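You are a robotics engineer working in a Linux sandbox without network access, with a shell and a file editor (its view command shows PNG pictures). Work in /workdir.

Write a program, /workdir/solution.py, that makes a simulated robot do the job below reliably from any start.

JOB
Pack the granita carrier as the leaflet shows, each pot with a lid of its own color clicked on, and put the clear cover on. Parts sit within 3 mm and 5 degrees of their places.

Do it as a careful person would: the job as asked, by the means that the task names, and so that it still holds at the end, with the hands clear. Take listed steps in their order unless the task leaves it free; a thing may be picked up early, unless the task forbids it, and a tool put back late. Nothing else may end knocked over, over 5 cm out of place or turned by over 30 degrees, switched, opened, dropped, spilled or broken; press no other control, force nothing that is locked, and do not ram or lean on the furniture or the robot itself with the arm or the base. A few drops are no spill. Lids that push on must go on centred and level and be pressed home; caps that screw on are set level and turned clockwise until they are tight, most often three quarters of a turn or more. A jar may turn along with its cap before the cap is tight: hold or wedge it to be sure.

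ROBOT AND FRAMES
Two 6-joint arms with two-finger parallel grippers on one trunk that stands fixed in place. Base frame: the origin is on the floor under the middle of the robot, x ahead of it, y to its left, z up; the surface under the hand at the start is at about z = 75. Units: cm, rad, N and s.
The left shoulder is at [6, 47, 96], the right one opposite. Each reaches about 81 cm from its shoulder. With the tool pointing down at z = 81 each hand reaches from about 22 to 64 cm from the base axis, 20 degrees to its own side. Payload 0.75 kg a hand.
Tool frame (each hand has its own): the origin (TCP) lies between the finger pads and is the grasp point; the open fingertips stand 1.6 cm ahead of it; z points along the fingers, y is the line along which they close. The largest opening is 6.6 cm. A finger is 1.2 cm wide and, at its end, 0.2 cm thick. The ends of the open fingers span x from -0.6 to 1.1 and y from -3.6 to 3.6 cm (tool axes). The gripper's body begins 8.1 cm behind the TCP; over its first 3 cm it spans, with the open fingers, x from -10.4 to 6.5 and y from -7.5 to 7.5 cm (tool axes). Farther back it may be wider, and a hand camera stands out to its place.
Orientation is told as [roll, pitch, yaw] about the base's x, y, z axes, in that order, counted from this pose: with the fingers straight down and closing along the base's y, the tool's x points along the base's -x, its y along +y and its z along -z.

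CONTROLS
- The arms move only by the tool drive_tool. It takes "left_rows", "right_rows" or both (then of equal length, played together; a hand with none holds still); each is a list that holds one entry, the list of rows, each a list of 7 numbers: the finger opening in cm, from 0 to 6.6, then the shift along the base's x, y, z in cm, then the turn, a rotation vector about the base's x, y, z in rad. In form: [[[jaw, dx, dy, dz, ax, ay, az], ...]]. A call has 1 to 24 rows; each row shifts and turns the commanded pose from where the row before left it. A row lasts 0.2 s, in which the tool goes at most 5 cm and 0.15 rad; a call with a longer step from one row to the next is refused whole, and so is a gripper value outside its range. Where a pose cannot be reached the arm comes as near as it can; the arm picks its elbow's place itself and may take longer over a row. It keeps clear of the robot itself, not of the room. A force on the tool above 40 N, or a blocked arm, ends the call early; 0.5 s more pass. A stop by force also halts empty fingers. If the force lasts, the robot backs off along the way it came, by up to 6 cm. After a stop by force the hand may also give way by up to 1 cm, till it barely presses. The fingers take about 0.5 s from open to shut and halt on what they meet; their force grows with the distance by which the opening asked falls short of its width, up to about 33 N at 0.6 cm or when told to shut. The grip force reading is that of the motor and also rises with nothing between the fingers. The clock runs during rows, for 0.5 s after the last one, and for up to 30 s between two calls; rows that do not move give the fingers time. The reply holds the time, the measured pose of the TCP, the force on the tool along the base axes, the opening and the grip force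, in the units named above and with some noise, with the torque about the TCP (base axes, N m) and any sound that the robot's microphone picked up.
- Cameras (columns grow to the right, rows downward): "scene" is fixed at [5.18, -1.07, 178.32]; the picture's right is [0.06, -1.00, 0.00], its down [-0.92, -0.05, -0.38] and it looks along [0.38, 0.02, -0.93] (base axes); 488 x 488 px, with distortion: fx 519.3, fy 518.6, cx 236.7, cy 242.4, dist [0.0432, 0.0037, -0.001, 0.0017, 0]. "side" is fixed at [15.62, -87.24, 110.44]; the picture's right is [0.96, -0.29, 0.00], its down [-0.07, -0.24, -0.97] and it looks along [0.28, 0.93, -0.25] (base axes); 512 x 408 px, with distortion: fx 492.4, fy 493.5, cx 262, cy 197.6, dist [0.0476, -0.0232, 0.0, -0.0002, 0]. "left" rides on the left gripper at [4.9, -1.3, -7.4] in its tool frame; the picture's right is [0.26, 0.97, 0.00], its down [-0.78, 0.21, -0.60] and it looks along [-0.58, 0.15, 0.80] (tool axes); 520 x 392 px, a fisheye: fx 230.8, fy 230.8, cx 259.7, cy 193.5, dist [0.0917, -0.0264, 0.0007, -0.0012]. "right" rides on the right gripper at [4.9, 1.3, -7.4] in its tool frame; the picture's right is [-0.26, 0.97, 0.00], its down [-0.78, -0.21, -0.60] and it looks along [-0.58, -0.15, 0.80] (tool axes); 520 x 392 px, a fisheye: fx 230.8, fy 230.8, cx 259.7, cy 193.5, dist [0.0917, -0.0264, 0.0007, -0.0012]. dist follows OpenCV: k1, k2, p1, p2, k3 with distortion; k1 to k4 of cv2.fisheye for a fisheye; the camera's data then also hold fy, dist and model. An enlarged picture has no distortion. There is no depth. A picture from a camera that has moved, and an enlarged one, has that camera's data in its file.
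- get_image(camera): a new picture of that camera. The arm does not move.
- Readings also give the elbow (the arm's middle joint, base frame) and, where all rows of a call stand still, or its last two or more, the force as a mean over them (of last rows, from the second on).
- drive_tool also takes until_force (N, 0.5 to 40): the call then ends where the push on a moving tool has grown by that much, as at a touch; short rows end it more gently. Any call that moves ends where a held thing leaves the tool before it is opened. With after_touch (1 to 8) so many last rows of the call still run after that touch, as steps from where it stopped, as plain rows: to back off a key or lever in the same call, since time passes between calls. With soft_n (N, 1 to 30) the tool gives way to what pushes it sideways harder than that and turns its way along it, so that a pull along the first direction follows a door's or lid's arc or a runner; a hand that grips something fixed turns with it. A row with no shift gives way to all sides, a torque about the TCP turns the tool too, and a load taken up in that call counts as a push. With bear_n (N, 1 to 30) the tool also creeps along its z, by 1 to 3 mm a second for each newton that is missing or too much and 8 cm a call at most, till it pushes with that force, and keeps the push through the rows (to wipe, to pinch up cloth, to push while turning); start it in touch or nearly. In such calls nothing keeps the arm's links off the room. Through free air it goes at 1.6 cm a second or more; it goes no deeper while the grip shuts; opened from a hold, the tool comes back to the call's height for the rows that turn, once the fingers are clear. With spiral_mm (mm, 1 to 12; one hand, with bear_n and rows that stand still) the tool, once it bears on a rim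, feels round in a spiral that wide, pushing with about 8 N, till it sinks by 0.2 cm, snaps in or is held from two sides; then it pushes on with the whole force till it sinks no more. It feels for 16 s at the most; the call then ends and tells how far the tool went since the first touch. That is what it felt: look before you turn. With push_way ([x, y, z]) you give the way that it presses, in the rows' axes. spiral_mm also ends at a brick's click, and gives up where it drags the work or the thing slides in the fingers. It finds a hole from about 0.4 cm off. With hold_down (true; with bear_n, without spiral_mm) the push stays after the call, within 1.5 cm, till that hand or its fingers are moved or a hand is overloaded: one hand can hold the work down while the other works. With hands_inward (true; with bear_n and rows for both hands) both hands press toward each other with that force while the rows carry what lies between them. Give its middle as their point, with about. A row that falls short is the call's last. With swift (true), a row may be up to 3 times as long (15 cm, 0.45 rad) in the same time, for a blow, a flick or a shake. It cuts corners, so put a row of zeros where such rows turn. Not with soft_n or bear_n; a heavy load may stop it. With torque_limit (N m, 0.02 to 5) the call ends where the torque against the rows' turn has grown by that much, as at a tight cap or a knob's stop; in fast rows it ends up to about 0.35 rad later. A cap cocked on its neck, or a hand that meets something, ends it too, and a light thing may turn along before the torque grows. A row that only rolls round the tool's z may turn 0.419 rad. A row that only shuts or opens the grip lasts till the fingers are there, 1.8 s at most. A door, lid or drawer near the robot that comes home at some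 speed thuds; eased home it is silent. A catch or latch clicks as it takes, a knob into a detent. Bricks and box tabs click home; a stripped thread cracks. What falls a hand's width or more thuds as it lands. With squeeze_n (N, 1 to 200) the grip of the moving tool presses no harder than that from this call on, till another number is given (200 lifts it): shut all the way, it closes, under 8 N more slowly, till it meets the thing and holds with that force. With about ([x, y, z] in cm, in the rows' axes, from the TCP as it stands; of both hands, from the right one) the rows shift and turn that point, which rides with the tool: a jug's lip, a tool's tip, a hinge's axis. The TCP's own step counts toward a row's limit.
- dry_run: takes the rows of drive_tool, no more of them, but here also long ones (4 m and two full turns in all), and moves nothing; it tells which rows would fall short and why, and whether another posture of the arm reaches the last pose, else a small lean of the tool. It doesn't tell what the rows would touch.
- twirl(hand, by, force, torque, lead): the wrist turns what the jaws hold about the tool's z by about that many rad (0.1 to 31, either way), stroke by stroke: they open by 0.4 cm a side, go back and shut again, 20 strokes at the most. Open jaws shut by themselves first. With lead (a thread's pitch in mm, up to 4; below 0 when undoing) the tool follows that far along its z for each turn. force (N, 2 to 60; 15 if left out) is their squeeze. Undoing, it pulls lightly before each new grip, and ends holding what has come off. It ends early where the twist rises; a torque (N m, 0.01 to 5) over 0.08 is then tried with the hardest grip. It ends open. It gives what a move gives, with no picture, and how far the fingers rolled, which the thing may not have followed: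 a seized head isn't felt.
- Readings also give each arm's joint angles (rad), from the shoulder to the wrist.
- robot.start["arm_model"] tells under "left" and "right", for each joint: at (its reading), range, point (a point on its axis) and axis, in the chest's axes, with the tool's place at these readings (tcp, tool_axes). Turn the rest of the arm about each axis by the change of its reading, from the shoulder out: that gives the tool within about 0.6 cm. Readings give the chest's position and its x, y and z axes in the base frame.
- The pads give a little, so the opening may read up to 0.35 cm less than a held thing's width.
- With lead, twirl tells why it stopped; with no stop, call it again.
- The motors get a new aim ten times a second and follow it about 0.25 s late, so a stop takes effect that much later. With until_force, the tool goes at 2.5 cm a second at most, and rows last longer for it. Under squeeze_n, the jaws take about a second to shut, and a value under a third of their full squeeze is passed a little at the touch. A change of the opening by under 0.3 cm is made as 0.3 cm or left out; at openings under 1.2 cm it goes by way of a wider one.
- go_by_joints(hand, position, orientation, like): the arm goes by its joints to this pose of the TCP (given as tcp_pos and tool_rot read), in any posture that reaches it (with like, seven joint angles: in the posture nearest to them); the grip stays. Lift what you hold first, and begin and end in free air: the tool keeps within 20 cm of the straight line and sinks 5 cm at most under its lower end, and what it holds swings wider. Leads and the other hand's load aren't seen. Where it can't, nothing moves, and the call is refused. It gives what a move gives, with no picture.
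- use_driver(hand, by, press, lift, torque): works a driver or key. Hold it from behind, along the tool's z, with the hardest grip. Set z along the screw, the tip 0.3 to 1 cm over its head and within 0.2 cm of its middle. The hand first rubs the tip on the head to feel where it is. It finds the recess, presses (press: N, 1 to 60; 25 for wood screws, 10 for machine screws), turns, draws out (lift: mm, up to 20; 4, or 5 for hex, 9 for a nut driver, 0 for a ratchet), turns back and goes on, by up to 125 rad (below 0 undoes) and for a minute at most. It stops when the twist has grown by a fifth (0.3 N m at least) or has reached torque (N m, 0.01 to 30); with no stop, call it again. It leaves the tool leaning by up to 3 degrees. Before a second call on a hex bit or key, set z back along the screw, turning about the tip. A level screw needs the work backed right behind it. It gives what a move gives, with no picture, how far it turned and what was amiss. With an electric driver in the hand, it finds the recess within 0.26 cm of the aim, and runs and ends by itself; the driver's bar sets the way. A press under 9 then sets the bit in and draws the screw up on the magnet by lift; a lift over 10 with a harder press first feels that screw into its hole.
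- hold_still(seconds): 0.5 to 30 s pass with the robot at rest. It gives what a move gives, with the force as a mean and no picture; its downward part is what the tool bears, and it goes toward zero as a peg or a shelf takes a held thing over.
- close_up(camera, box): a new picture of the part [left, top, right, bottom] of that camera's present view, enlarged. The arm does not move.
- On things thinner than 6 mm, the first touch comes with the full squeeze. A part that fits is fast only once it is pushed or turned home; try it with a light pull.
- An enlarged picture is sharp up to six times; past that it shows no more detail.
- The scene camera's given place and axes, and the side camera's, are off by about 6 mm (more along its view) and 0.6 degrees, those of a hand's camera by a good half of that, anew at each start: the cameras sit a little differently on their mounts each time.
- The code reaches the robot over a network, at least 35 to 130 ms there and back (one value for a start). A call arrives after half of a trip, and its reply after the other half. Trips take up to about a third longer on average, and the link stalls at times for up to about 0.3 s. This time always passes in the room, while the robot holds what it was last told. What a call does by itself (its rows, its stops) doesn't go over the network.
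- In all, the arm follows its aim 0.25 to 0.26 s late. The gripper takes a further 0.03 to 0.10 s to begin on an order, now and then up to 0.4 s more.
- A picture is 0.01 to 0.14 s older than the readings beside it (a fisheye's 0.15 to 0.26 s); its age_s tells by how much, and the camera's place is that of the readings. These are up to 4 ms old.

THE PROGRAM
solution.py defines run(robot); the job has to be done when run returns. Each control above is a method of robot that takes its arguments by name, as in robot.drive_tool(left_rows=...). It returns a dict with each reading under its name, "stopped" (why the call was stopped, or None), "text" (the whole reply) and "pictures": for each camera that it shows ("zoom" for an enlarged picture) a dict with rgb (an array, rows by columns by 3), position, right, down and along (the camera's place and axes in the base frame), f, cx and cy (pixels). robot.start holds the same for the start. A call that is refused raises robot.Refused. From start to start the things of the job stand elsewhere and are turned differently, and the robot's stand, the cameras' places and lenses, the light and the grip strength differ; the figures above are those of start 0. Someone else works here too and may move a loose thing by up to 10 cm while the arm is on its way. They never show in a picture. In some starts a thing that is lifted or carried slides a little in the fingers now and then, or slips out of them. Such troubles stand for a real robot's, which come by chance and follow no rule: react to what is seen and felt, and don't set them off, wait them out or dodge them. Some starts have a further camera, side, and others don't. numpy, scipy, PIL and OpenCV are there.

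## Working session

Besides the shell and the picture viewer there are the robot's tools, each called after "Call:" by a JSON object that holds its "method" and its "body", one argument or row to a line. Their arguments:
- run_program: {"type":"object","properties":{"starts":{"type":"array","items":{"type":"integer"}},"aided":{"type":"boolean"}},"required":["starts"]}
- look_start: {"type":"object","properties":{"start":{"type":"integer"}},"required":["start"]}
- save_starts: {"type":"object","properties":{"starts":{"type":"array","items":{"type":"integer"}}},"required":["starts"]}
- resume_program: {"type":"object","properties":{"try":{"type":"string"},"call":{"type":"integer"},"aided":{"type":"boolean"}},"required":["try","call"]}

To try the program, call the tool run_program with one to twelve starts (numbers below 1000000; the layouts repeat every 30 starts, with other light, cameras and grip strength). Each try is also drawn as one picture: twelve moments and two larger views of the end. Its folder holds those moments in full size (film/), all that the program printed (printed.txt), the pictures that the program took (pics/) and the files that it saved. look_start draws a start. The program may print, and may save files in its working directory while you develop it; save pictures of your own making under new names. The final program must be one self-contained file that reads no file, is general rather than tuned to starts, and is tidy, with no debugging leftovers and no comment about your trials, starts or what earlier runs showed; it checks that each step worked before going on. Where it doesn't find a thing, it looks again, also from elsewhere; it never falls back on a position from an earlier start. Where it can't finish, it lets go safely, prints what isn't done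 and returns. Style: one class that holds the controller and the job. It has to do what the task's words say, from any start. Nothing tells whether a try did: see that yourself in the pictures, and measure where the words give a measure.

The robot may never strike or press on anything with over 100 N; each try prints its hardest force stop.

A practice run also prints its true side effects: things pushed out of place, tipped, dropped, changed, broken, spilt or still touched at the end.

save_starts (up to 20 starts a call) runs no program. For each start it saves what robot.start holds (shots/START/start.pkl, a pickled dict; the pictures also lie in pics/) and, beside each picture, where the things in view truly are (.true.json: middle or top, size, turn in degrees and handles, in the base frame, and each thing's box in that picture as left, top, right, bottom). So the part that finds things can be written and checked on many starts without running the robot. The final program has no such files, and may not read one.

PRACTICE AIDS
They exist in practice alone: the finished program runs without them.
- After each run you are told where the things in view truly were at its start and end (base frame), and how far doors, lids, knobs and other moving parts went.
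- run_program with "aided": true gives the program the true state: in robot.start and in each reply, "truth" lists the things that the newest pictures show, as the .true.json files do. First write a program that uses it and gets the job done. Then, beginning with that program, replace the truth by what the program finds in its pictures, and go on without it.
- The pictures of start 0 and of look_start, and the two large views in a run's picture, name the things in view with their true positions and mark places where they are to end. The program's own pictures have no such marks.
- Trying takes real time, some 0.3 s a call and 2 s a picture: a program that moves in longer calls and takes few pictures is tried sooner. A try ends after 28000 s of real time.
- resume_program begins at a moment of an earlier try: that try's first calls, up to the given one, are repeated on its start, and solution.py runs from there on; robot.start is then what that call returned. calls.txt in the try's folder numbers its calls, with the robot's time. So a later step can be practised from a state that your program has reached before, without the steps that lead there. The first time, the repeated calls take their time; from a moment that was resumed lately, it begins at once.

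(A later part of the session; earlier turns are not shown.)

```bash
cd /workdir; cat resume.txt; echo; cat runs/056_start178/log.txt | cut -c1-260 | tail -40; ls runs/056_start178/ runs/056_start178/states runs/056_start178/dbg; cat off.py
```

```text
/workdir/runs/055_start178/states/0225.pkl

  49 seek yellow lid False 0.96 [41.8  25.75] 0.00
  50 seek red lid False 0.94 [32.58 16.98] -0.00
  51 seek green lid False 0.94 [35.16 36.88] -0.00
  52 seek yellow lid False 0.97 [46.92 39.12] -0.00
  52 PACK step 2 call 277 t 148
  52 FAILED there is no way to put the freezer pack down on a free spot
  54 seek carrier False 0.84 [53.39 -2.74] -95.85
  55 seek freezer pack False 0.65 [ 50.29 -15.35] -5.78 ASTRAY (0, 2, 1) 77.30 36.78
  55 PACK step 2 call 280 t 165
  55 FAILED there is no way to put the freezer pack down on a free spot
  57 seek carrier False 0.84 [53.39 -2.74] -95.85
  58 seek freezer pack False 0.65 [ 50.28 -15.35] -5.77 ASTRAY (0, 2, 1) 77.31 36.78
  58 PACK step 2 call 283 t 181
  58 FAILED there is no way to put the freezer pack down on a free spot
  60 seek carrier False 0.84 [53.39 -2.74] -95.85
  61 seek rack False 0.84 [32.41 -2.39] 84.52
  62 seek leaflet False 0.99 [64.81 -3.78] -89.65
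  63 seek freezer pack False 0.66 [ 50.23 -15.34] -5.80 ASTRAY (0, 2, 1) 77.43 36.64
  64 seek freezer pack False 0.74 [ 43.14 -20.82] 162.91
  65 seek cover False 0.96 [ 49.13 -34.57] -0.67
  66 seek spoon packet False 0.90 [ 29.86 -31.95] 75.09
  67 seek red pot False 0.92 [64.46 25.9 ] -0.00
  68 seek green pot False 0.85 [48.65 15.52] 0.00
  69 seek yellow pot False 0.82 [78.11 32.36] 0.84
  70 seek red pot False 0.86 [56.73 19.36] -0.00
  71 seek green pot False 0.83 [54.75 38.69] 0.00
  72 seek yellow pot False 0.81 [52.67 28.77] 0.00
  73 seek red lid False 0.92 [30.69 26.03] 0.84
  74 seek green lid False 0.92 [40.92 17.51] -0.00
  75 seek yellow lid False 0.96 [41.8  25.75] 0.00
  76 seek red lid False 0.93 [32.59 16.99] 0.00
  77 seek green lid False 0.95 [35.16 36.87] -0.00
  78 seek yellow lid False 0.97 [46.92 39.12] -0.00
  78 PACK step 2 call 303 t 236
  78 FAILED there is no way to put the freezer pack down on a free spot
  80 seek carrier False 0.85 [53.39 -2.74] -95.84
  81 seek freezer pack False 0.66 [ 50.29 -15.35] -5.78 ASTRAY (0, 2, 1) 77.29 36.72
  81 PACK step 2 call 306 t 254
  81 FAILED there is no way to put the freezer pack down on a free spot
  81 END t 257
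runs/056_start178/:
calls.pkl
calls.txt
dbg
film
film.png
log.txt
pics
printed.txt
program.py
solution.py
states

runs/056_start178/dbg:

runs/056_start178/states:
0251.pkl
0254.pkl
0257.pkl
0277.pkl
0280.pkl
0283.pkl
0303.pkl
0306.pkl
"""offline: load a saved state"""
import os,sys,glob,pickle,time
import devrun, numpy as np
src=''.join(open(f).read() for f in sorted(glob.glob('/workdir/src/*.py'))); G={'__name__':'program'}; exec(compile(src,'all.py','exec'),G); open('/workdir/all.py','w').write(src); globals().update({k:v for k,v in G.items() if k[0]!='_'})
np.set_printoptions(precision=2,suppress=True,linewidth=200)
def load(run,call):
    st,lenses=pickle.load(open('/workdir/runs/%s/states/%04d.pkl'%(run,call),'rb')); return devrun.restore(G,st,lenses)
import json
def pic(run,call,camera):
    f=glob.glob('/workdir/runs/%s/pics/%03d_*.json'%(run,call))[0]; p=json.load(open(f)); p['rgb']=cv2.imread(f[:-4]+'png')[:,:,::-1].copy()
    v=make_view(p,camera); v.tint=camera.tint; return v
class Drawer(devrun.Dbg):
    def __init__(s): s.G=G; s.n=0; os.makedirs('dbg',exist_ok=True)
def sheet(ims,cols):
    h=max(i.shape[0] for i in ims); w=max(i.shape[1] for i in ims); W=np.zeros(((len(ims)+cols-1)//cols*h,cols*w,3),np.uint8)
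    for k,i in enumerate(ims): W[k//cols*h:k//cols*h+i.shape[0],k%cols*w:k%cols*w+i.shape[1]]=i
    cv2.imwrite('/workdir/pics/m.png',W)
def drawn(view,things,targets,scale=1):
    D=Drawer(); return cv2.imread('dbg/%03d.jpg'%D.draw(view,things,targets,'',scale))
```

```bash
cd /workdir; cat src/k_job.py
```

```text
    # ------------------------------------------------------------------------
    # The job
    # ------------------------------------------------------------------------

    def prepare(self):
        """Finds the things, calibrates the arms on the carrier, and reads the leaflet."""
        self.scene = self.make_camera("scene")
        for thing in self.on_table():
            lose(thing)
        for arm in self.arms:
            arm.sightings = []
            self.park(arm)
            self.find_fingers(arm)
        self.survey()
        layout = read_layout(self.zoom(self.scene, mark(self.leaflet)), self.leaflet)
        if sorted(layout) != sorted(2 * FLAVOURS):
            raise Failed("the leaflet can't be read")
        before = self.carrier.T
        for arm in self.arms:
            self.calibrate(arm)
        self.park(arm)
        self.tie_scene(before)
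        feet = [apply(thing.T, thing.points[thing.points[:, 2] < 1]) for thing in self.on_table()]
        self.border = ConvexHull(np.vstack(feet)[:, :2]).equations
        self.steps = self.list_seats(layout)

    def overreach(self, shift=np.eye(4)):
        """By how much the carrier, also after a shift, stands farther away than is handy.

        That counts for the nearer hand, and for the wrist of the hand that will bring the cover.
        """
        T, shoulders = shift @ self.carrier.T, np.array([arm.shoulder[:2] for arm in self.arms])
        beside_cover = shoulders[norm(shoulders - world(self.all_of("cover")[0])[:2, 3]).argmin()]
        wrists = apply(T, [(18 * s, 0, 0) for s in SIGNS])[:, :2]
        return max(norm(shoulders - T[:2, 3]).min() - 64, norm(wrists - beside_cover).min() - 55.3)

    def draw_near(self):
        """Pulls the carrier nearer, as far as there is room, by its front wall, which is held like a divider."""
        self.empty_hands()
        self.carrier.tries += 1
        side, free = np.sign(apply(inverse(self.carrier.T), (0, 0, TABLE))[1]), []
        for angle in np.arange(-45, 46, 15) * DEG:
            way = side * self.carrier.T[:3, :2] @ (np.sin(angle), np.cos(angle))
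            pulls = np.array([pose(length * way) for length in np.arange(0, 11, 0.5)])
            room = clearance(pulls @ self.carrier.T, self.carrier.points, self.obstacles(self.carrier), 3.0)
            free += list(pulls[np.cumprod(room >= np.minimum(np.maximum.accumulate(room) - 0.3, 2.0)) > 0])
        pull = min(free, key=lambda shift: max(self.overreach(shift), -2) + 0.2 * norm(shift[:3, 3]))
        wall = make_thing("long divider", None, planar(0, 7.4 * side, 1.9), self.carrier)
        here = self.stop(wall, make_seat(world(wall), depth=2.0), 2.8)
        leg = self.leg(here, here)
        self.note("draw", pull[:2, 3], leg.cost)
        if pull[:3, 3].any() and np.isfinite(leg.cost):
            arm, grasp = leg.arm, world(wall) @ leg.turn @ leg.grip
            arm.jaw = leg.opening
            self.travel(arm, self.hover(arm, grasp, 4))
            self.observe(arm, [self.picture(arm.camera)], [self.carrier], [(self.carrier, SHIFTING)], (20, 10, 5))
            grasp = world(wall) @ leg.turn @ leg.grip
            if self.descend(arm, grasp, PAD, 0.7, 0.8) < 0.5:
                self.set_jaw(arm, 0, 6, squeeze_n=25)
                start = arm.tool.T
                self.move(arm, [pull @ start], 0.4)
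                self.align(arm, pull @ start, PAD)
                self.carrier.T = pull @ self.carrier.T
                self.set_jaw(arm, leg.opening, 4)
            self.move(arm, [self.hover(arm, arm.tool.T, 4)], 0.8)
            self.survey()

    def recover(self):
        """After a mishap: takes stock of what the hands hold, clears them away and looks at everything anew."""
        for arm in self.arms:
            if arm.held and not self.grips(arm, arm.held):
                lose(arm.held)
                arm.held = None
            if not arm.held and not arm.parked:
                self.set_jaw(arm, max(arm.jaw, arm.width + 0.6), 3)
        self.survey(thorough=self.mishaps % 3 == 0)

    def carry(self, leg):
        """Brings a thing over one leg. A hand and grip that fail are less likely to be chosen again."""
        self.note("leg", label(leg.thing), leg.arm.hand, np.arccos(-leg.grip[2, 2]) / DEG, leg.cost, world(leg.end)[:3, 3])
        place = None
        try:
            if not is_held(leg.thing):
                self.grip(leg)
                self.move(leg.arm, [self.hover(leg.arm, leg.arm.tool.T, 3.5)], 0.8)
            place = world(leg.end)[:3, 3]
            self.put(leg)
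        except Failed:
            leg.thing.setbacks.append((leg.arm, leg.grip, place))
            raise
        leg.thing.relays += leg.end.home is None
        self.doubted = []

    def put_aside(self, thing, spots):
        """Brings a thing to the handiest of some spots."""
        ends = [self.stop(thing, spot, openings(thing)[0]) for spot in spots]
        if not ends or not np.isfinite((leg := self.cheapest(self.starts(thing), ends)).cost):
            raise Failed(f"there is no way to put the {label(thing)} down on a free spot")
        self.carry(leg)

    def set_down(self, arm):
        self.put_aside(arm.held, self.free_spots(arm.held, is_lying(arm.held)))

    def stand_up(self, pack):
        """Tips a fallen pack by a quarter turn: from its face onto its end, or from its end onto its foot."""
        rests = [planar(0, 0, 0, yaw) @ resting(pack, 0, 90) for yaw in np.arange(12) * np.pi / 6]
        self.put_aside(pack, self.table_spots(pack, rests))

    def empty_hands(self):
        for arm in self.arms:
            if arm.held:
                self.set_down(arm)

    def candidates(self, seat):
        """The things that could fill a seat; but one that is in a hand, in the carrier or fallen is dealt with first."""
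        packed = [one.filled for step in self.steps for one in step]
        loose = [thing for thing in self.all_of(seat.name, seat.colour) if not (among(thing, packed) or world(thing)[2, 3] < 0)]
        pressing = [thing for thing in loose if thing.parent is self.carrier or thing.astray or thing.stance != UPRIGHT]
        return [thing for thing in loose if is_held(thing)] or pressing or loose

    def pack(self, seat):
        """One leg toward filling a seat. If its thing is hemmed in, the other seats of the step come first."""
        if not (things := self.candidates(seat)):
            raise Failed(f"no {label(seat)} is to be found")
        for thing in things:
            if thing.stance != UPRIGHT:
                return self.stand_up(thing)
        pots = [pot for pot in self.all_of("pot") if pot.parent is self.carrier]
        if seat.name == "lid" and seat.parent is self.carrier:
            seat.parent = min(pots, key=lambda pot: norm(pot.T[:2, 3] - seat.T[:2, 3]))
            seat.T = planar(0, 0, LID_SEAT)
        cells = [make_seat(one.T, one.parent, one.depth) for one in self.steps[self.done] if one.name == "pot"
                 and one is not seat and all(norm(pot.T[:2, 3] - one.T[:2, 3]) > 3 for pot in pots)]
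        leg = self.plan(things, seat, cells)
        if not np.isfinite(leg.cost):
            self.empty_hands()
            if not any(np.isfinite(start.cost).any() for thing in things for start in self.starts(thing)):
                self.steps[self.done].sort(key=lambda one: one is seat)
                raise Failed(f"no hand can get at the {label(seat)}")
            if self.mishaps and self.carrier.tries < 4 and self.overreach() > -1:
                self.draw_near()
            raise Failed(f"no hand can bring the {label(seat)} to its place")
        self.carry(leg)
        if leg.end.home and (not leg.thing.period or self.settle(leg.arm, leg.thing, seat)):
            seat.filled, self.mishaps = leg.thing, 0

    def settle(self, arm, thing, seat):
        """Makes sure that a slab or the cover is fully down. One that stays up is taken again, twice at most."""
        for _ in range(0 if thing.name == "cover" else 3):
            if self.inspect(arm, thing, seat) < 0.3:
                return True
            self.press_home(arm, thing)
        thing.tries += 1
        return self.inspect(arm, thing, seat) < (0.55 if thing.name == "cover" else 0.3) or thing.tries > 2

    def review(self, seats):
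        """Measures from above, with the hands away, where the things of some seats are, and whether they are all there."""
        for arm in self.arms:
            self.park(arm)
        view, things = self.zoom(self.scene, mark(self.carrier)), [seat.filled for seat in seats]
        movers = [thing.parent if thing.name == "lid" else thing for thing in things]
        free = [(self.carrier, STAYING if self.covered() else SHIFTING), *((thing, thing.play) for thing in movers)]
        result = fit([view], [self.carrier, *things], self.in_sight(), free, (10, 5, 3))
        self.show([view], [self.carrier, *things])
        self.note("REVIEW", result.share, np.array([thing.T[:3, 3] for thing in movers]).ravel())
        if result.share[0] < 0.45 and not self.covered():
            raise Failed("the carrier has moved")
        for seat, thing, share in zip(seats, things, result.share[1:]):
            if share < 0.4 and (thing.paint == "grey" or judge(view, thing, self.in_sight()).match < 0.45):
                lose(thing)
                seat.filled = None
                raise Failed(f"the {label(thing)} is not in its place")

    def recentre(self, lid):
        """Takes a pot by its lid and moves it to the middle of its cell."""
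        pot = lid.parent
        pot.tries += 1
        places = (pot.T, planar(*cell_of(pot), FLOOR))
        stops = [self.stop(lid, make_seat(T @ lid.T, self.carrier, 0.7, cost), openings(lid)[0]) for cost, T in enumerate(places)]
        leg = min((self.leg(stop, stop) for stop in stops), key=lambda leg: leg.cost)
        self.note("recentre", label(lid), pot.T[:2, 3], leg.cost)
        if np.isfinite(leg.cost):
            self.grip(leg)
            self.centre(leg.arm, pot)
            self.let_go(leg.arm, pot, LID_SEAT)

    def advance(self):
        """Does the next piece of work. Pots are trued up after each lid, while the fingers still have room."""
        if not self.steps:
            return self.prepare()
        if self.carrier.tries < 2 and self.overreach() > 4 and not self.covered():
            return self.draw_near()
        step, idle = self.steps[self.done], not any(arm.held for arm in self.arms)
        filled, empty = ([seat for seat in step if (seat.filled is None) == wanted] for wanted in (False, True))
        if not empty or filled and step[0].name == "lid" and idle:
            self.review(filled)
            for lid in (seat.filled for seat in filled if seat.name == "lid"):
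                if lid.parent.tries < 3 and norm(lid.parent.T[:2, 3] - cell_of(lid.parent)) > 0.16 + 0.02 * lid.parent.tries:
                    return self.recentre(lid)
        if empty:
            return self.pack(empty[0])
        self.done += 1

    def lay_down(self, arm):
        """The last resort: lowers what a hand holds, as it hangs, onto the freest part of the table, and lets go."""
        points = np.r_[apply(arm.held.T, arm.held.points), hand_points(6.6)]
        level = TABLE - apply(leaning(0, 15 * DEG), points)[:, 2].min()
        tools = np.array([pose((*spot, level)) @ leaning(np.arctan2(*(spot - arm.shoulder[:2])[::-1]), 15 * DEG)
                          for spot in self.inner_spots(5.0)])
        goal = tools[np.argmax(clearance(tools, points, self.obstacles(), 5.0) - posture_cost(arm, tools, 8))]
        self.travel(arm, raised(goal, 8))
        self.descend(arm, raised(goal, -3), PAD, 0.5)
        self.let_go(arm, None, TABLE)

    def wind_up(self):
        """Puts down what a hand still holds, and takes both hands away."""
        for arm, release in itertools.product(self.arms, (self.set_down, self.lay_down)):
            try:
                if arm.held and self.grips(arm, arm.held):
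                    release(arm)
                self.park(arm)
            except (Failed, self.robot.Refused) as reason:
                print(f"Clearing the {arm.hand} hand: {reason}.")

    def run(self):
        """Works through the steps. After a mishap it takes stock and goes on, unless mishaps keep coming."""
        upset = None
        while (not self.steps or self.done < len(self.steps)) and self.mishaps <= PATIENCE:
            try:
                if upset and self.steps:
                    self.recover()
                upset = None
                self.advance()
            except (Failed, self.robot.Refused) as reason:
                self.note("FAILED", reason)
                upset, self.mishaps = reason, self.mishaps + 1
        self.wind_up()
        if upset:
            left = [label(seat) for step in self.steps for seat in step if seat.filled is None]
            print(f"Gave up: {upset}. Not packed: {', '.join(left) if self.steps else 'everything'}.")
```

```bash
cd /workdir; cat src/c_things.py; cat src/i_planning.py
```

```text
# ----------------------------------------------------------------------------
# The things of the job. Each has its origin in the middle of its foot, x along its length.
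# The carrier's y points to its spoon pocket.
# ----------------------------------------------------------------------------

FLOOR, RIM, LEDGE, LID_SEAT = 1.0, 4.2, 3.2, 4.85
CELLS = [(x, y) for y in (1.9, -4.1) for x in (-6.0, 0.0, 6.0)]
RACK_SLOTS = (("long divider", 0, 0), ("short divider", -6.6, -4.78), ("short divider", 6.6, -4.78))
RAILS = (-2.39, 1.8)
POT_LYING = pose((-2.7, 0, 2.11), (0, 87.5 * DEG, 0))
LEAFLET_LEAN = pose(turn=(60 * DEG, 0, 0))
PANEL, PANEL_SCALE = np.array([10.2, 5.4]), 0.41
SIGNS = (-1, 1)
NOWHERE = pose((0, 0, -500))
SHIFTING, STAYING = spread([0.3, 0.3, 0], [0, 0, 1]), spread([0.02, 0.02, 0], [0, 0, 0.05])
PACKS = {"freezer pack": np.array([11.16, 1.78, 6.2]), "spoon packet": np.array([12.0, 1.6, 5.6])}
# The stances of a pack: which of its length, thickness and height then run along x, y and z
ON_END, FLAT, UPRIGHT = STANCES = (2, 1, 0), (0, 2, 1), (0, 1, 2)
STOCK = [("carrier",), ("rack",), ("leaflet",), ("freezer pack",), ("freezer pack",), ("cover",), ("spoon packet",),
         *[(name, colour) for name in ("pot", "lid") for colour in 2 * FLAVOURS]]


def carrier_shape():
    parts = [block("blue", (-11.2, 11.2), (-6.9, 6.9), (0, FLOOR)),
             block("white", (-11.2, 11.2), (4.7, 5.1), (FLOOR, 4.0), (0, 0.05, 0))]
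    for s in SIGNS:
        for x, y, heights in ((12.2, 7.85, (0, RIM)), (12.7, 8.4, (2.7, LEDGE))):
            end = ((11.2, y), (x - 0.6, y), (x - 0.18, y - 0.18), (x, y - 0.6))
            parts.append(solid("blue", [(s * a, t * b, z) for t in SIGNS for z in heights for a, b in end]))
            parts.append(block("blue", (-11.2, 11.2), (s * 6.9, s * y), heights))
        parts.append(block("white", (s * 8.8, s * 9.2), (-6.9, 4.7), (FLOOR, 4.0), (0.05, 0, 0)))
        corner = ((11.2, FLOOR), (11.2, 4.0), (6.18, FLOOR), (6.18, 3.8), (6.38, 4.0))
        parts.append(solid("white", [(s * x, y, z) for y in (5.1, 6.9) for x, z in corner]))
        for t in SIGNS:
            rib = t * np.array([0.26, 0.6])
            parts.append(block("white", (s * 8.8, s * 8.3), rib - 1.1, (FLOOR, 3.8), (0, 0.1, 0)))
            parts += [block("white", rib + 3 * s, ys, (FLOOR, 3.8), (0.1, 0, 0)) for ys in ((4.2, 4.7), (-6.9, -6.4))]
    return parts


def rack_shape():
    parts = [block("wood", (-13.35, 13.35), (-6.14, 1.39), (0, 1.2), (0, 0, 0.6))]
    for name, x, y in RACK_SLOTS:
        reach = 9.25 if name == "long divider" else 6.25
        parts += [block("wood", (x - reach, x + reach), (y + s * 0.28, y + s * 0.65), (1.2, 1.75)) for s in SIGNS]
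    return parts


def divider_shape(spans, whole, notched):
    return ([block("grey", (spans[0][0], spans[-1][1]), (-0.2, 0.2), whole)]
            + [block("grey", span, (-0.2, 0.2), notched) for span in spans])


def pot_shape(colour):
    """A pot with its white band. Its glossy foot mirrors the table and shows no clear outline."""
    levels = ((colour, 0, 2.97), ("white", 2.97, 3.76), (colour, 3.76, 5.4))
    parts = [turned(paint, *[(2.11 + 0.24 * z / 5.4, z) for z in heights]) for paint, *heights in levels]
    foot, clear = parts[0], parts[0].points[:, 2] > 2.5
    foot.points, foot.tangents, foot.faces = foot.points[clear], foot.tangents[clear], foot.faces[clear]
    return parts


def handle_shape():
    return ([rounded("blue", (-4.48, 4.48), (-0.68, 0.68), (7.2, 8.6), 0.3)]
            + [rounded("blue", (s * 3.2, s * 4.42), (-0.61, 0.61), (5.8, 7.7), 0.18) for s in SIGNS])


def on_leaflet(x, y, lift=0.0):
    """The point of the leaflet at which its picture from above shows a place in the carrier."""
    return apply(LEAFLET_LEAN, (*(PANEL + PANEL_SCALE * np.array([x, y])), lift))


def leaflet_shape():
    board = solid("white", apply(LEAFLET_LEAN, list(itertools.product((-21.2, 21.2), (0, 30), (-0.3, 0)))), 1.0)
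    return [board, solid("blue", [on_leaflet(*corner) for corner in itertools.product((-12.7, 12.7), (-8.4, 8.4), (0, 0.01))])]


@functools.cache
def kind(name, colour=None, stance=UPRIGHT):
    """Shape, collision hull and grip data of a kind of thing.

    period: the turn after which it looks the same (0 if round); width: what the fingers close on;
    tips: height down to which the fingers reach; spots: where along its length they may take it;
    squeeze: N; play: how it can lie in its seat.
    """
    def made(shape, hull=None, period=np.pi, **grip):
        hull = hull or [solid("table", np.vstack([part.vertices for part in shape]))]
        return dict(name=name, colour=colour, stance=stance, shape=shape, hull=hull, period=period,
                    height=bounds(hull)[1][2], points=skin(hull, 1.0), **grip)

    slot, pocket = spread([0.04, 0.04, 0.4], [0.5, 2, 0.2]), spread([0.1, 0.06, 0.4], [1, 2, 0.4])
    if name == "carrier":
        return made(carrier_shape(), carrier_shape(), 2 * np.pi, paint="blue")
    if name == "rack":
        return made(rack_shape(), rack_shape(), 2 * np.pi, paint="wood")
    if name == "leaflet":
        return made(leaflet_shape(), leaflet_shape()[:1], 2 * np.pi, paint="blue")
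    if name == "long divider":
        shape = divider_shape(((-8.75, -3.28), (-2.72, 2.72), (3.28, 8.75)), (0, 1.6), (1.6, 3.2))
        return made(shape, paint="grey", width=0.4, tips=1.5, spots=(0, 1.5, 4.7, 6.2), squeeze=33, play=slot)
    if name == "short divider":
        shape = divider_shape(((-5.75, -0.27), (0.27, 5.75)), (1.6, 3.2), (0, 1.6))
        return made(shape, paint="grey", width=0.4, tips=1.7, spots=(-2.6, 1.8, 2.6, 3.4), squeeze=33, play=slot)
    if name in PACKS:
        length, width, height = PACKS[name][list(stance)]
        box = (-length / 2, length / 2), (-width / 2, width / 2), (0, height)
        if name == "freezer pack":
            shape, grip = [rounded("teal", *box, 0.28)], dict(paint="teal", tips=4.1, spots=(0, 1.5, 3), squeeze=33)
        else:
            shape, grip = [block("wood", *box)], dict(paint="wood", tips=3.9, spots=(0, 1.5, 3, 4.5), squeeze=20)
        grip |= {FLAT: dict(tips=0.7, spots=(1.5, 2.5)), ON_END: dict(tips=height - 3.2, spots=(0,))}.get(stance, {})
        return made(shape, [block("table", *box)], width=round(width, 1), play=pocket, **grip)
    if name == "pot":
        play = spread([0.3, 0.3, 0.05], [0.3, 0.3, 0])
        return made(pot_shape(colour), period=0, paint=colour, width=4.6, tips=3.8, spots=(0,), squeeze=25, play=play)
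    if name == "lid":
        shape, play = [turned(colour, (2.67, 0), (2.67, 1.25), (2.1, 1.7))], spread([0.03, 0.03, 0.05], [0.5, 0.5, 0])
        return made(shape, period=0, paint=colour, width=5.35, tips=0.3, spots=(0,), squeeze=33, play=play)
    hull = [block("table", (-12.65, 12.65), (-8.3, 8.3), (0, 5.8)), block("blue", (-4.5, 4.5), (-0.7, 0.7), (5.8, 8.6))]
    play = spread([0.15, 0.15, 0.4], [1, 1, 1])
    return made(handle_shape(), hull, paint="blue", width=1.4, tips=7.1, spots=(0, 1, 2), squeeze=33, play=play)


def make_thing(name, colour=None, T=NOWHERE, parent=None):
    """A thing. It is astray while it lies as it fell: leaning, flat, or in the carrier."""
    return frame(T, parent, lost=parent is None, astray=False, relays=0, tries=0, setbacks=[], original=None,
                 **kind(name, colour))


def make_seat(T, parent=None, depth=0.0, cost=0.0, home=None, **more):
    """A place for a thing, so deep below the rim that guides it. home is the seat in the carrier that it leads to."""
    return frame(T, parent, depth=depth, cost=cost, home=home, **more)


def openings(thing):
    """How far the fingers open to let go of a thing, and to take it."""
    return [round(min(thing.width + give, 6.6), 1) for give in (0.6, 2.0)]


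def mark(thing):
    """The corners, in the base frame, of what is coloured in a thing."""
    low, high = bounds([part for part in thing.shape if PAINTS[part.paint] == thing.paint])
    return apply(world(thing), list(itertools.product(*zip(low, high))))


def lose(thing):
    vars(thing).update(kind(thing.name, thing.colour), T=NOWHERE, parent=None, lost=True, astray=False)


def take_stance(pack):
    """Gives a pack the axes and grips that go with the face on which it rests."""
    middle, own = apply(pack.T, (0, 0, pack.height / 2)), pack.T[:3, pack.stance]
    stance = STANCES[abs(own[2]).argmax()]
    x, _, z = own[:, stance].T * np.sign(own[2, stance[2]])
    vars(pack).update(kind(pack.name, None, stance), T=np.eye(4))
    pack.T[:3] = np.c_[x, np.cross(z, x), z, middle - z * pack.height / 2]


def resting(thing, roll=0, pitch=0, level=0.0):
    """The pose of a thing that is tipped by some degrees, with its middle over the origin and its lowest point at a level."""
    T = pose(turn=(roll * DEG, pitch * DEG, 0)) @ pose((0, 0, -thing.height / 2))
    return raised(T, level - apply(T, thing.points)[:, 2].min())


def landings(thing):
    """How a dropped thing may come to lie, on the table or on top of what the carrier holds."""
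    if thing.name in PACKS:
        return [resting(thing, *way) for way in ((25,), (55,), (90,), (0, 90), (90, 0, RIM), (90, 0, 6.0))]
    if thing.name == "pot":
        return [resting(thing, 0, 0, RIM), raised(POT_LYING, RIM), raised(POT_LYING, 6.2)]
    return [resting(thing, 0, 0, level) for level in (6.2, 7.6) if thing.name == "lid"]


def cell_of(pot):
    return min(CELLS, key=lambda cell: norm(pot.T[:2, 3] - cell))


def is_lying(thing):
    return thing.name == "pot" and tilt_of(world(thing)) > 60 * DEG


def grip_depth(thing):
    """How far below a thing's top the fingers reach."""
    return 2.9 if is_lying(thing) else thing.height - thing.tips


def sliding(thing, shift, turn):
    """The spread, in its own axes, of a thing that may have slid and turned on the table."""
    upward = abs(world(thing)[2, :3]) > 0.7
    return spread(shift * ~upward, turn * upward * [1, 1, thing.period > 0])


def tumbling(thing):
    """The spread of a thing that is astray."""
    return spread(0.6, [10, 10, 10 * (thing.period > 0)])


def is_slab(thing):
    return thing.name in PACKS or "divider" in thing.name


def is_held(thing):
    return hasattr(thing.parent, "hand")


def label(thing):
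    return f"{thing.colour} {thing.name}" if thing.colour else thing.name


# ----------------------------------------------------------------------------
# The gripper, in the tool's frame, and the arm
# ----------------------------------------------------------------------------

PAD = np.array([0.35, 0, 1.3])
HAND_LENGTH, UPPER_ARM, FOREARM = 19.98, np.array([5.955, 0, 30.0]), 30.0
JOINT_AXES = (2, 1, 1, 2, 1, 2)
JOINT_LOW = np.array([-3.05, -1.81, 0.2, -3.05, -1.83, -3.05])
JOINT_HIGH = np.array([3.05, 1.22, 3.1, 3.05, 2.2, 3.05])


@functools.cache
def finger_tip(s):
    section = ((1.6, (-0.15, 0.86), (0, 0.1)), (-4.6, (-2.35, 2.1), (0.6, 2.85)))
    return [solid("black", [(x, s * y, z) for z, xs, ys in section for x in xs for y in ys], 0.12)]


@functools.cache
def finger_root(s):
    bulge = [(1.7 + 1.3 * np.cos(a), s * y, -4.9 + 1.6 * np.sin(a))
             for a in np.arange(8) * np.pi / 4 for y in (0.45, 3.1)]
    return [solid("black", bulge), block("black", (-2.7, 1.9), (s * 0.4, s * 3.2), (-8.1, -4.5))]


@functools.cache
def hand_body():
    return [block("black", (-2.3, 2.1), (-7.6, 7.6), (-10.8, -8.0)),
            block("black", (-12, -3), (-2.4, 2.4), (-14.2, -9.8)),
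            block("black", (-3.3, 3.3), (-3.3, 3.3), (-23, -10.8))]


@functools.cache
def hand_points(opening):
    """Points on the fingers, on the gripper's body and on its camera."""
    camera = block("black", (4.6, 6.7), (-2.4, 2.4), (-9.4, -7.4))
    points = [skin(hand_body(), 2.4), skin([camera], 1.3)]
    for s in SIGNS:
        fine, coarse = skin(finger_tip(s), 0.4), skin(finger_tip(s) + finger_root(s), 1.3)
        points.append(np.r_[fine[fine[:, 2] > -1.0], coarse[coarse[:, 2] <= -1.0]] + (0, s * opening / 2, 0))
    return np.vstack(points)


@functools.cache
def limb(length):
    return [block("black", (-3.2, 3.2), (-3.6, 3.6), (-3, length + 3))]


def links(shoulder, q):
    """Poses of the six joints and of the tool."""
    origins = (shoulder, (0, 0, 0), UPPER_ARM, (0, 0, FOREARM), (0, 0, 0), (0, 0, 0))
    steps = [pose(origin, np.eye(3)[axis] * angle) for origin, axis, angle in zip(origins, JOINT_AXES, q)]
    return list(itertools.accumulate(steps + [pose((0, 0, HAND_LENGTH))], np.matmul))


def forward(shoulder, q):
    return links(shoulder, q)[-1]


def jacobian(shoulder, q):
    *joints, tool = links(shoulder, q)
    axes = np.array([T[:3, axis] for T, axis in zip(joints, JOINT_AXES)])
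    return np.c_[np.cross(axes, [tool[:3, 3] - T[:3, 3] for T in joints]), axes].T


def wrist_of(T):
    return T[..., :3, 3] - HAND_LENGTH * T[..., :3, 2]


def joints_for(shoulder, T):
    """Joint angles, with the elbow up and the wrist bent down, for one tool pose or a stack of them."""
    x, y, z = np.moveaxis(wrist_of(T) - shoulder, -1, 0)
    upper, crank = norm(UPPER_ARM), np.arctan2(UPPER_ARM[0], UPPER_ARM[2])
    bend = np.arccos(np.clip((x * x + y * y + z * z - upper ** 2 - FOREARM ** 2) / (2 * upper * FOREARM), -1, 1))
    waist = np.arctan2(y, x)
    pitch = np.arctan2(np.hypot(x, y), z) - np.arctan2(FOREARM * np.sin(bend), upper + FOREARM * np.cos(bend))
    forearm = Rotation.from_euler("ZY", np.c_[waist.ravel(), (pitch + bend).ravel()])
    M = forearm.inv().as_matrix().reshape(T[..., :3, :3].shape) @ T[..., :3, :3]
    return np.stack([waist, pitch - crank, bend + crank, np.arctan2(M[..., 1, 2], M[..., 0, 2]),
                     np.arccos(np.clip(M[..., 2, 2], -1, 1)), np.arctan2(M[..., 2, 1], -M[..., 2, 0])], -1)


def leaning(heading, lean):
    """The tool with level jaws, its fingers leaning from straight down toward a heading."""
    return pose(turn=(0, 0, heading)) @ pose(turn=(0, np.pi - lean, 0))

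    # ------------------------------------------------------------------------
    # Planning: which hand takes which thing how, and whether by way of a spot that both hands reach
    # ------------------------------------------------------------------------

    def stop(self, thing, seat, opening, slant=np.eye(4)):
        """Per arm and grip, what it costs to hold a thing at a seat, and how the thing is then turned.

        rest is what it will cost to go on from there.
        """
        T = world(seat)
        obstacles = [other for other in self.obstacles(thing, thing.original)
                     if other.name in ("leaflet", "carrier", "cover", "rack") or norm(world(other)[:2, 3] - T[:2, 3]) < 28]
        costs, turns = zip(*(hold_costs(arm, thing, T @ slant, opening, seat.depth + 1, obstacles) for arm in self.arms))
        return Record(thing=thing, seat=seat, opening=opening, cost=np.array(costs) + seat.cost,
                      turns=slant @ np.array(turns), rest=0.0)

    def entries(self, thing, seat):
        """The poses in which a thing can be let go for its seat: in it, a pot a little higher, a slab tilted in its mouth."""
        yield seat
        for height in (0.6, 1.2) if thing.name == "pot" else ():
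            yield make_seat(raised(seat.T, height), seat.parent, seat.depth - height, cost=1 + height, home=seat)
        for tilt in (8, 14, 20) if thing.name in PACKS else ():
            side = np.sign(apply(inverse(world(seat)), (0, 0, TABLE))[1])
            edge = (0, side * thing.width / 2, 0)
            mouth = pose(np.add(edge, (0, side * (0.07 - 0.55 * np.tan(tilt * DEG)), 2.45)), (-side * tilt * DEG, 0, 0))
            yield make_seat(seat.T @ mouth @ pose(np.negative(edge)), seat.parent, 0.75, cost=0.5 + tilt / 20, home=seat)

    def free_spots(self, thing, lying):
        """Seats where a thing can wait: for a divider in the rack, for others on the table, for a lid also on the rack."""
        if "divider" in thing.name:
            slots = [make_seat(planar(x, y, 1.2), self.rack, 0.75) for name, x, y in RACK_SLOTS if name == thing.name]
            others = [world(other)[:3, 3] for other in self.all_of(thing.name)]
            return [slot for slot in slots if norm(others - world(slot)[:3, 3]).min() > 1.5]
        shelves = [self.rack.T @ planar(x, *RAILS) for x in (-6, -3, 3, 6) if thing.name == "lid" and not self.rack.lost]
        others = self.obstacles(thing, thing.original, self.rack)
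        rests = [planar(0, 0, 0, yaw) for yaw in np.arange(6 if thing.period else 1) * np.pi / 6]
        rests += [planar(0, 0, 0, yaw) @ POT_LYING for yaw in np.arange(6 * lying) * np.pi / 3]
        return self.table_spots(thing, rests) + [make_seat(T, depth=1.0, cost=0.7) for T in shelves
                                                 if clearance(T, thing.points, others)[0] > 0.9]

    def inner_spots(self, margin):
        """Points of the table that lie so far within the area where the things first stood."""
        spots = AREA[::4, ::4].reshape(-1, 2)
        return spots[(spots @ self.border[:, :2].T + self.border[:, 2]).max(1) < -margin]

    def table_spots(self, thing, rests):
        """Free places among the things on the table: some that both hands reach, and some for each hand."""
        spots = self.inner_spots(1.5)
        reaches = np.array([norm(spots - arm.shoulder[:2]) for arm in self.arms])
        chosen = []
        for rest in rests:
            poses, points = np.array([pose((x, y, TABLE)) @ rest for x, y in spots]), apply(rest, thing.points)
            room = clearance(poses, thing.points[points[:, 2] < 3][::2], self.obstacles(thing, thing.original), 3.0)
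            beyond = (points[::9, None, :2] + spots) @ self.border[:, :2].T + self.border[:, 2]
            fits = (room > 0.9) & (beyond < 1.5).all((0, 2))
            for reach, count in zip((reaches.max(0), *reaches), (2, 1, 1) if thing.period or tilt_of(rest) else (10, 3, 3)):
                cost = np.where(fits & (reach < 76), np.maximum(reach, 54) / 4 + reaches.max(0) / 20 - room, np.inf)
                for _ in range(count):
                    if np.isfinite(cost.min()):
                        chosen.append(make_seat(poses[cost.argmin()], depth=1.0))
                        fits &= norm(spots - spots[cost.argmin()]) > 3
                        cost[~fits] = np.inf
        return chosen

    def starts(self, thing):
        """The ways to begin with a thing: as it is held, or with the fingers wide or narrow, and on a slab also aslant."""
        if is_held(thing):
            cost = np.array([[0 if arm.held is thing else np.inf] for arm in self.arms])
            return [Record(thing=thing, opening=0, cost=cost, turns=np.tile(np.eye(4), (2, 1, 1, 1)))]
        ways = [(openings(thing)[1], 0, 0), (round(min(thing.width + 1, 6.6), 1), 0, 0.7)]
        if thing.name in PACKS and thing.stance == UPRIGHT and thing.parent is None:
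            ways += [(round(thing.width + 1.6 + tilt / 16, 1), sign * tilt, 0.5 + tilt / 20)
                     for sign in SIGNS for tilt in (6, 12, 20, 28)]
        return [self.stop(thing, make_seat(world(thing), depth=2.0, cost=cost), opening,
                          pose((0, 0, thing.tips), (tilt * DEG, 0, 0)) @ pose((0, 0, -thing.tips)))
                for opening, tilt, cost in ways]

    def leg(self, here, there):
        """The best hand and grip from one stop to another. Two easy legs cost less than one hard one."""
        grips, costs = grips_of(here.thing)
        total = here.cost + there.cost + costs
        for arm, tried, place in here.thing.setbacks:
            if place is None or norm(place - world(there.seat)[:3, 3]) < 2.5:
                alike = np.einsum("nij,ij->n", grips[:, :3, :3], tried[:3, :3]) > 2.97
                total[[one is arm for one in self.arms]] += 0.4 + alike
        hand, grip = np.unravel_index(total.argmin(), total.shape)
        return Record(cost=total.min() ** 2 + 4.5 + there.rest, thing=here.thing, arm=self.arms[hand], end=there.seat,
                      grip=grips[grip], opening=here.opening, turn=here.turns[hand, grip], end_turn=there.turns[hand, grip])

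    def cheapest(self, starts, ends):
        return min(itertools.starmap(self.leg, itertools.product(starts, ends)), key=lambda leg: leg.cost)

    def plan(self, things, seat, spare=()):
        """The next leg on the cheapest way of one of some like things to a seat, which may lead over relay spots."""
        twin = make_thing(seat.name, seat.colour)
        twin.original = things[0] if len(things) == 1 else None
        mover, (narrow, wide) = things[0] if is_held(things[0]) else twin, openings(twin)
        starts = [start for thing in things for start in self.starts(thing)]
        best = self.cheapest(starts, [self.stop(mover, end, narrow) for end in self.entries(twin, seat)])
        if best.cost > 11 and not (np.isfinite(best.cost) and max(thing.relays for thing in things) > 2):
            ends = [self.stop(twin, end, narrow) for end in self.entries(twin, seat)]
            relays = [self.stop(twin, spot, wide) for spot in [*self.free_spots(twin, all(map(is_lying, things))), *spare]]
            for onward in (ends, ends + relays):
                for relay in relays:
                    relay.rest = self.cheapest([relay], onward).cost
            if mover is not twin:
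                relays = [Record(**vars(self.stop(mover, relay.seat, wide)) | dict(rest=relay.rest)) for relay in relays]
            best = min([best, self.cheapest(starts, relays)] if relays else [best], key=lambda leg: leg.cost)
        return best

    def list_seats(self, layout):
        """What goes where, in the leaflet's steps. Within a step, the places far from the left hand come first."""
        def seat(name, colour, x, y, z=FLOOR, yaw=0.0, depth=RIM - FLOOR):
            one = make_seat(planar(x, y, z, yaw), self.carrier, depth, name=name, colour=colour, filled=None)
            one.home = one
            return one

        steps = [[seat("long divider", None, 0, -1.1)],
                 [seat("short divider", None, 3 * s, -1.1, yaw=np.pi / 2) for s in SIGNS],
                 [seat("freezer pack", None, 10.2 * s, -1.1, yaw=np.pi / 2) for s in SIGNS],
                 [seat("spoon packet", None, 0, 6.0)],
                 [seat("pot", colour, *cell) for cell, colour in zip(CELLS, layout)],
                 [seat("lid", colour, *cell, FLOOR + LID_SEAT, depth=0.7) for cell, colour in zip(CELLS, layout)],
                 [seat("cover", None, 0, 0, LEDGE, depth=RIM - LEDGE)]]
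        return [sorted(step, key=lambda one: -norm(world(one)[:3, 3] - self.arms[0].shoulder)) for step in steps]
```

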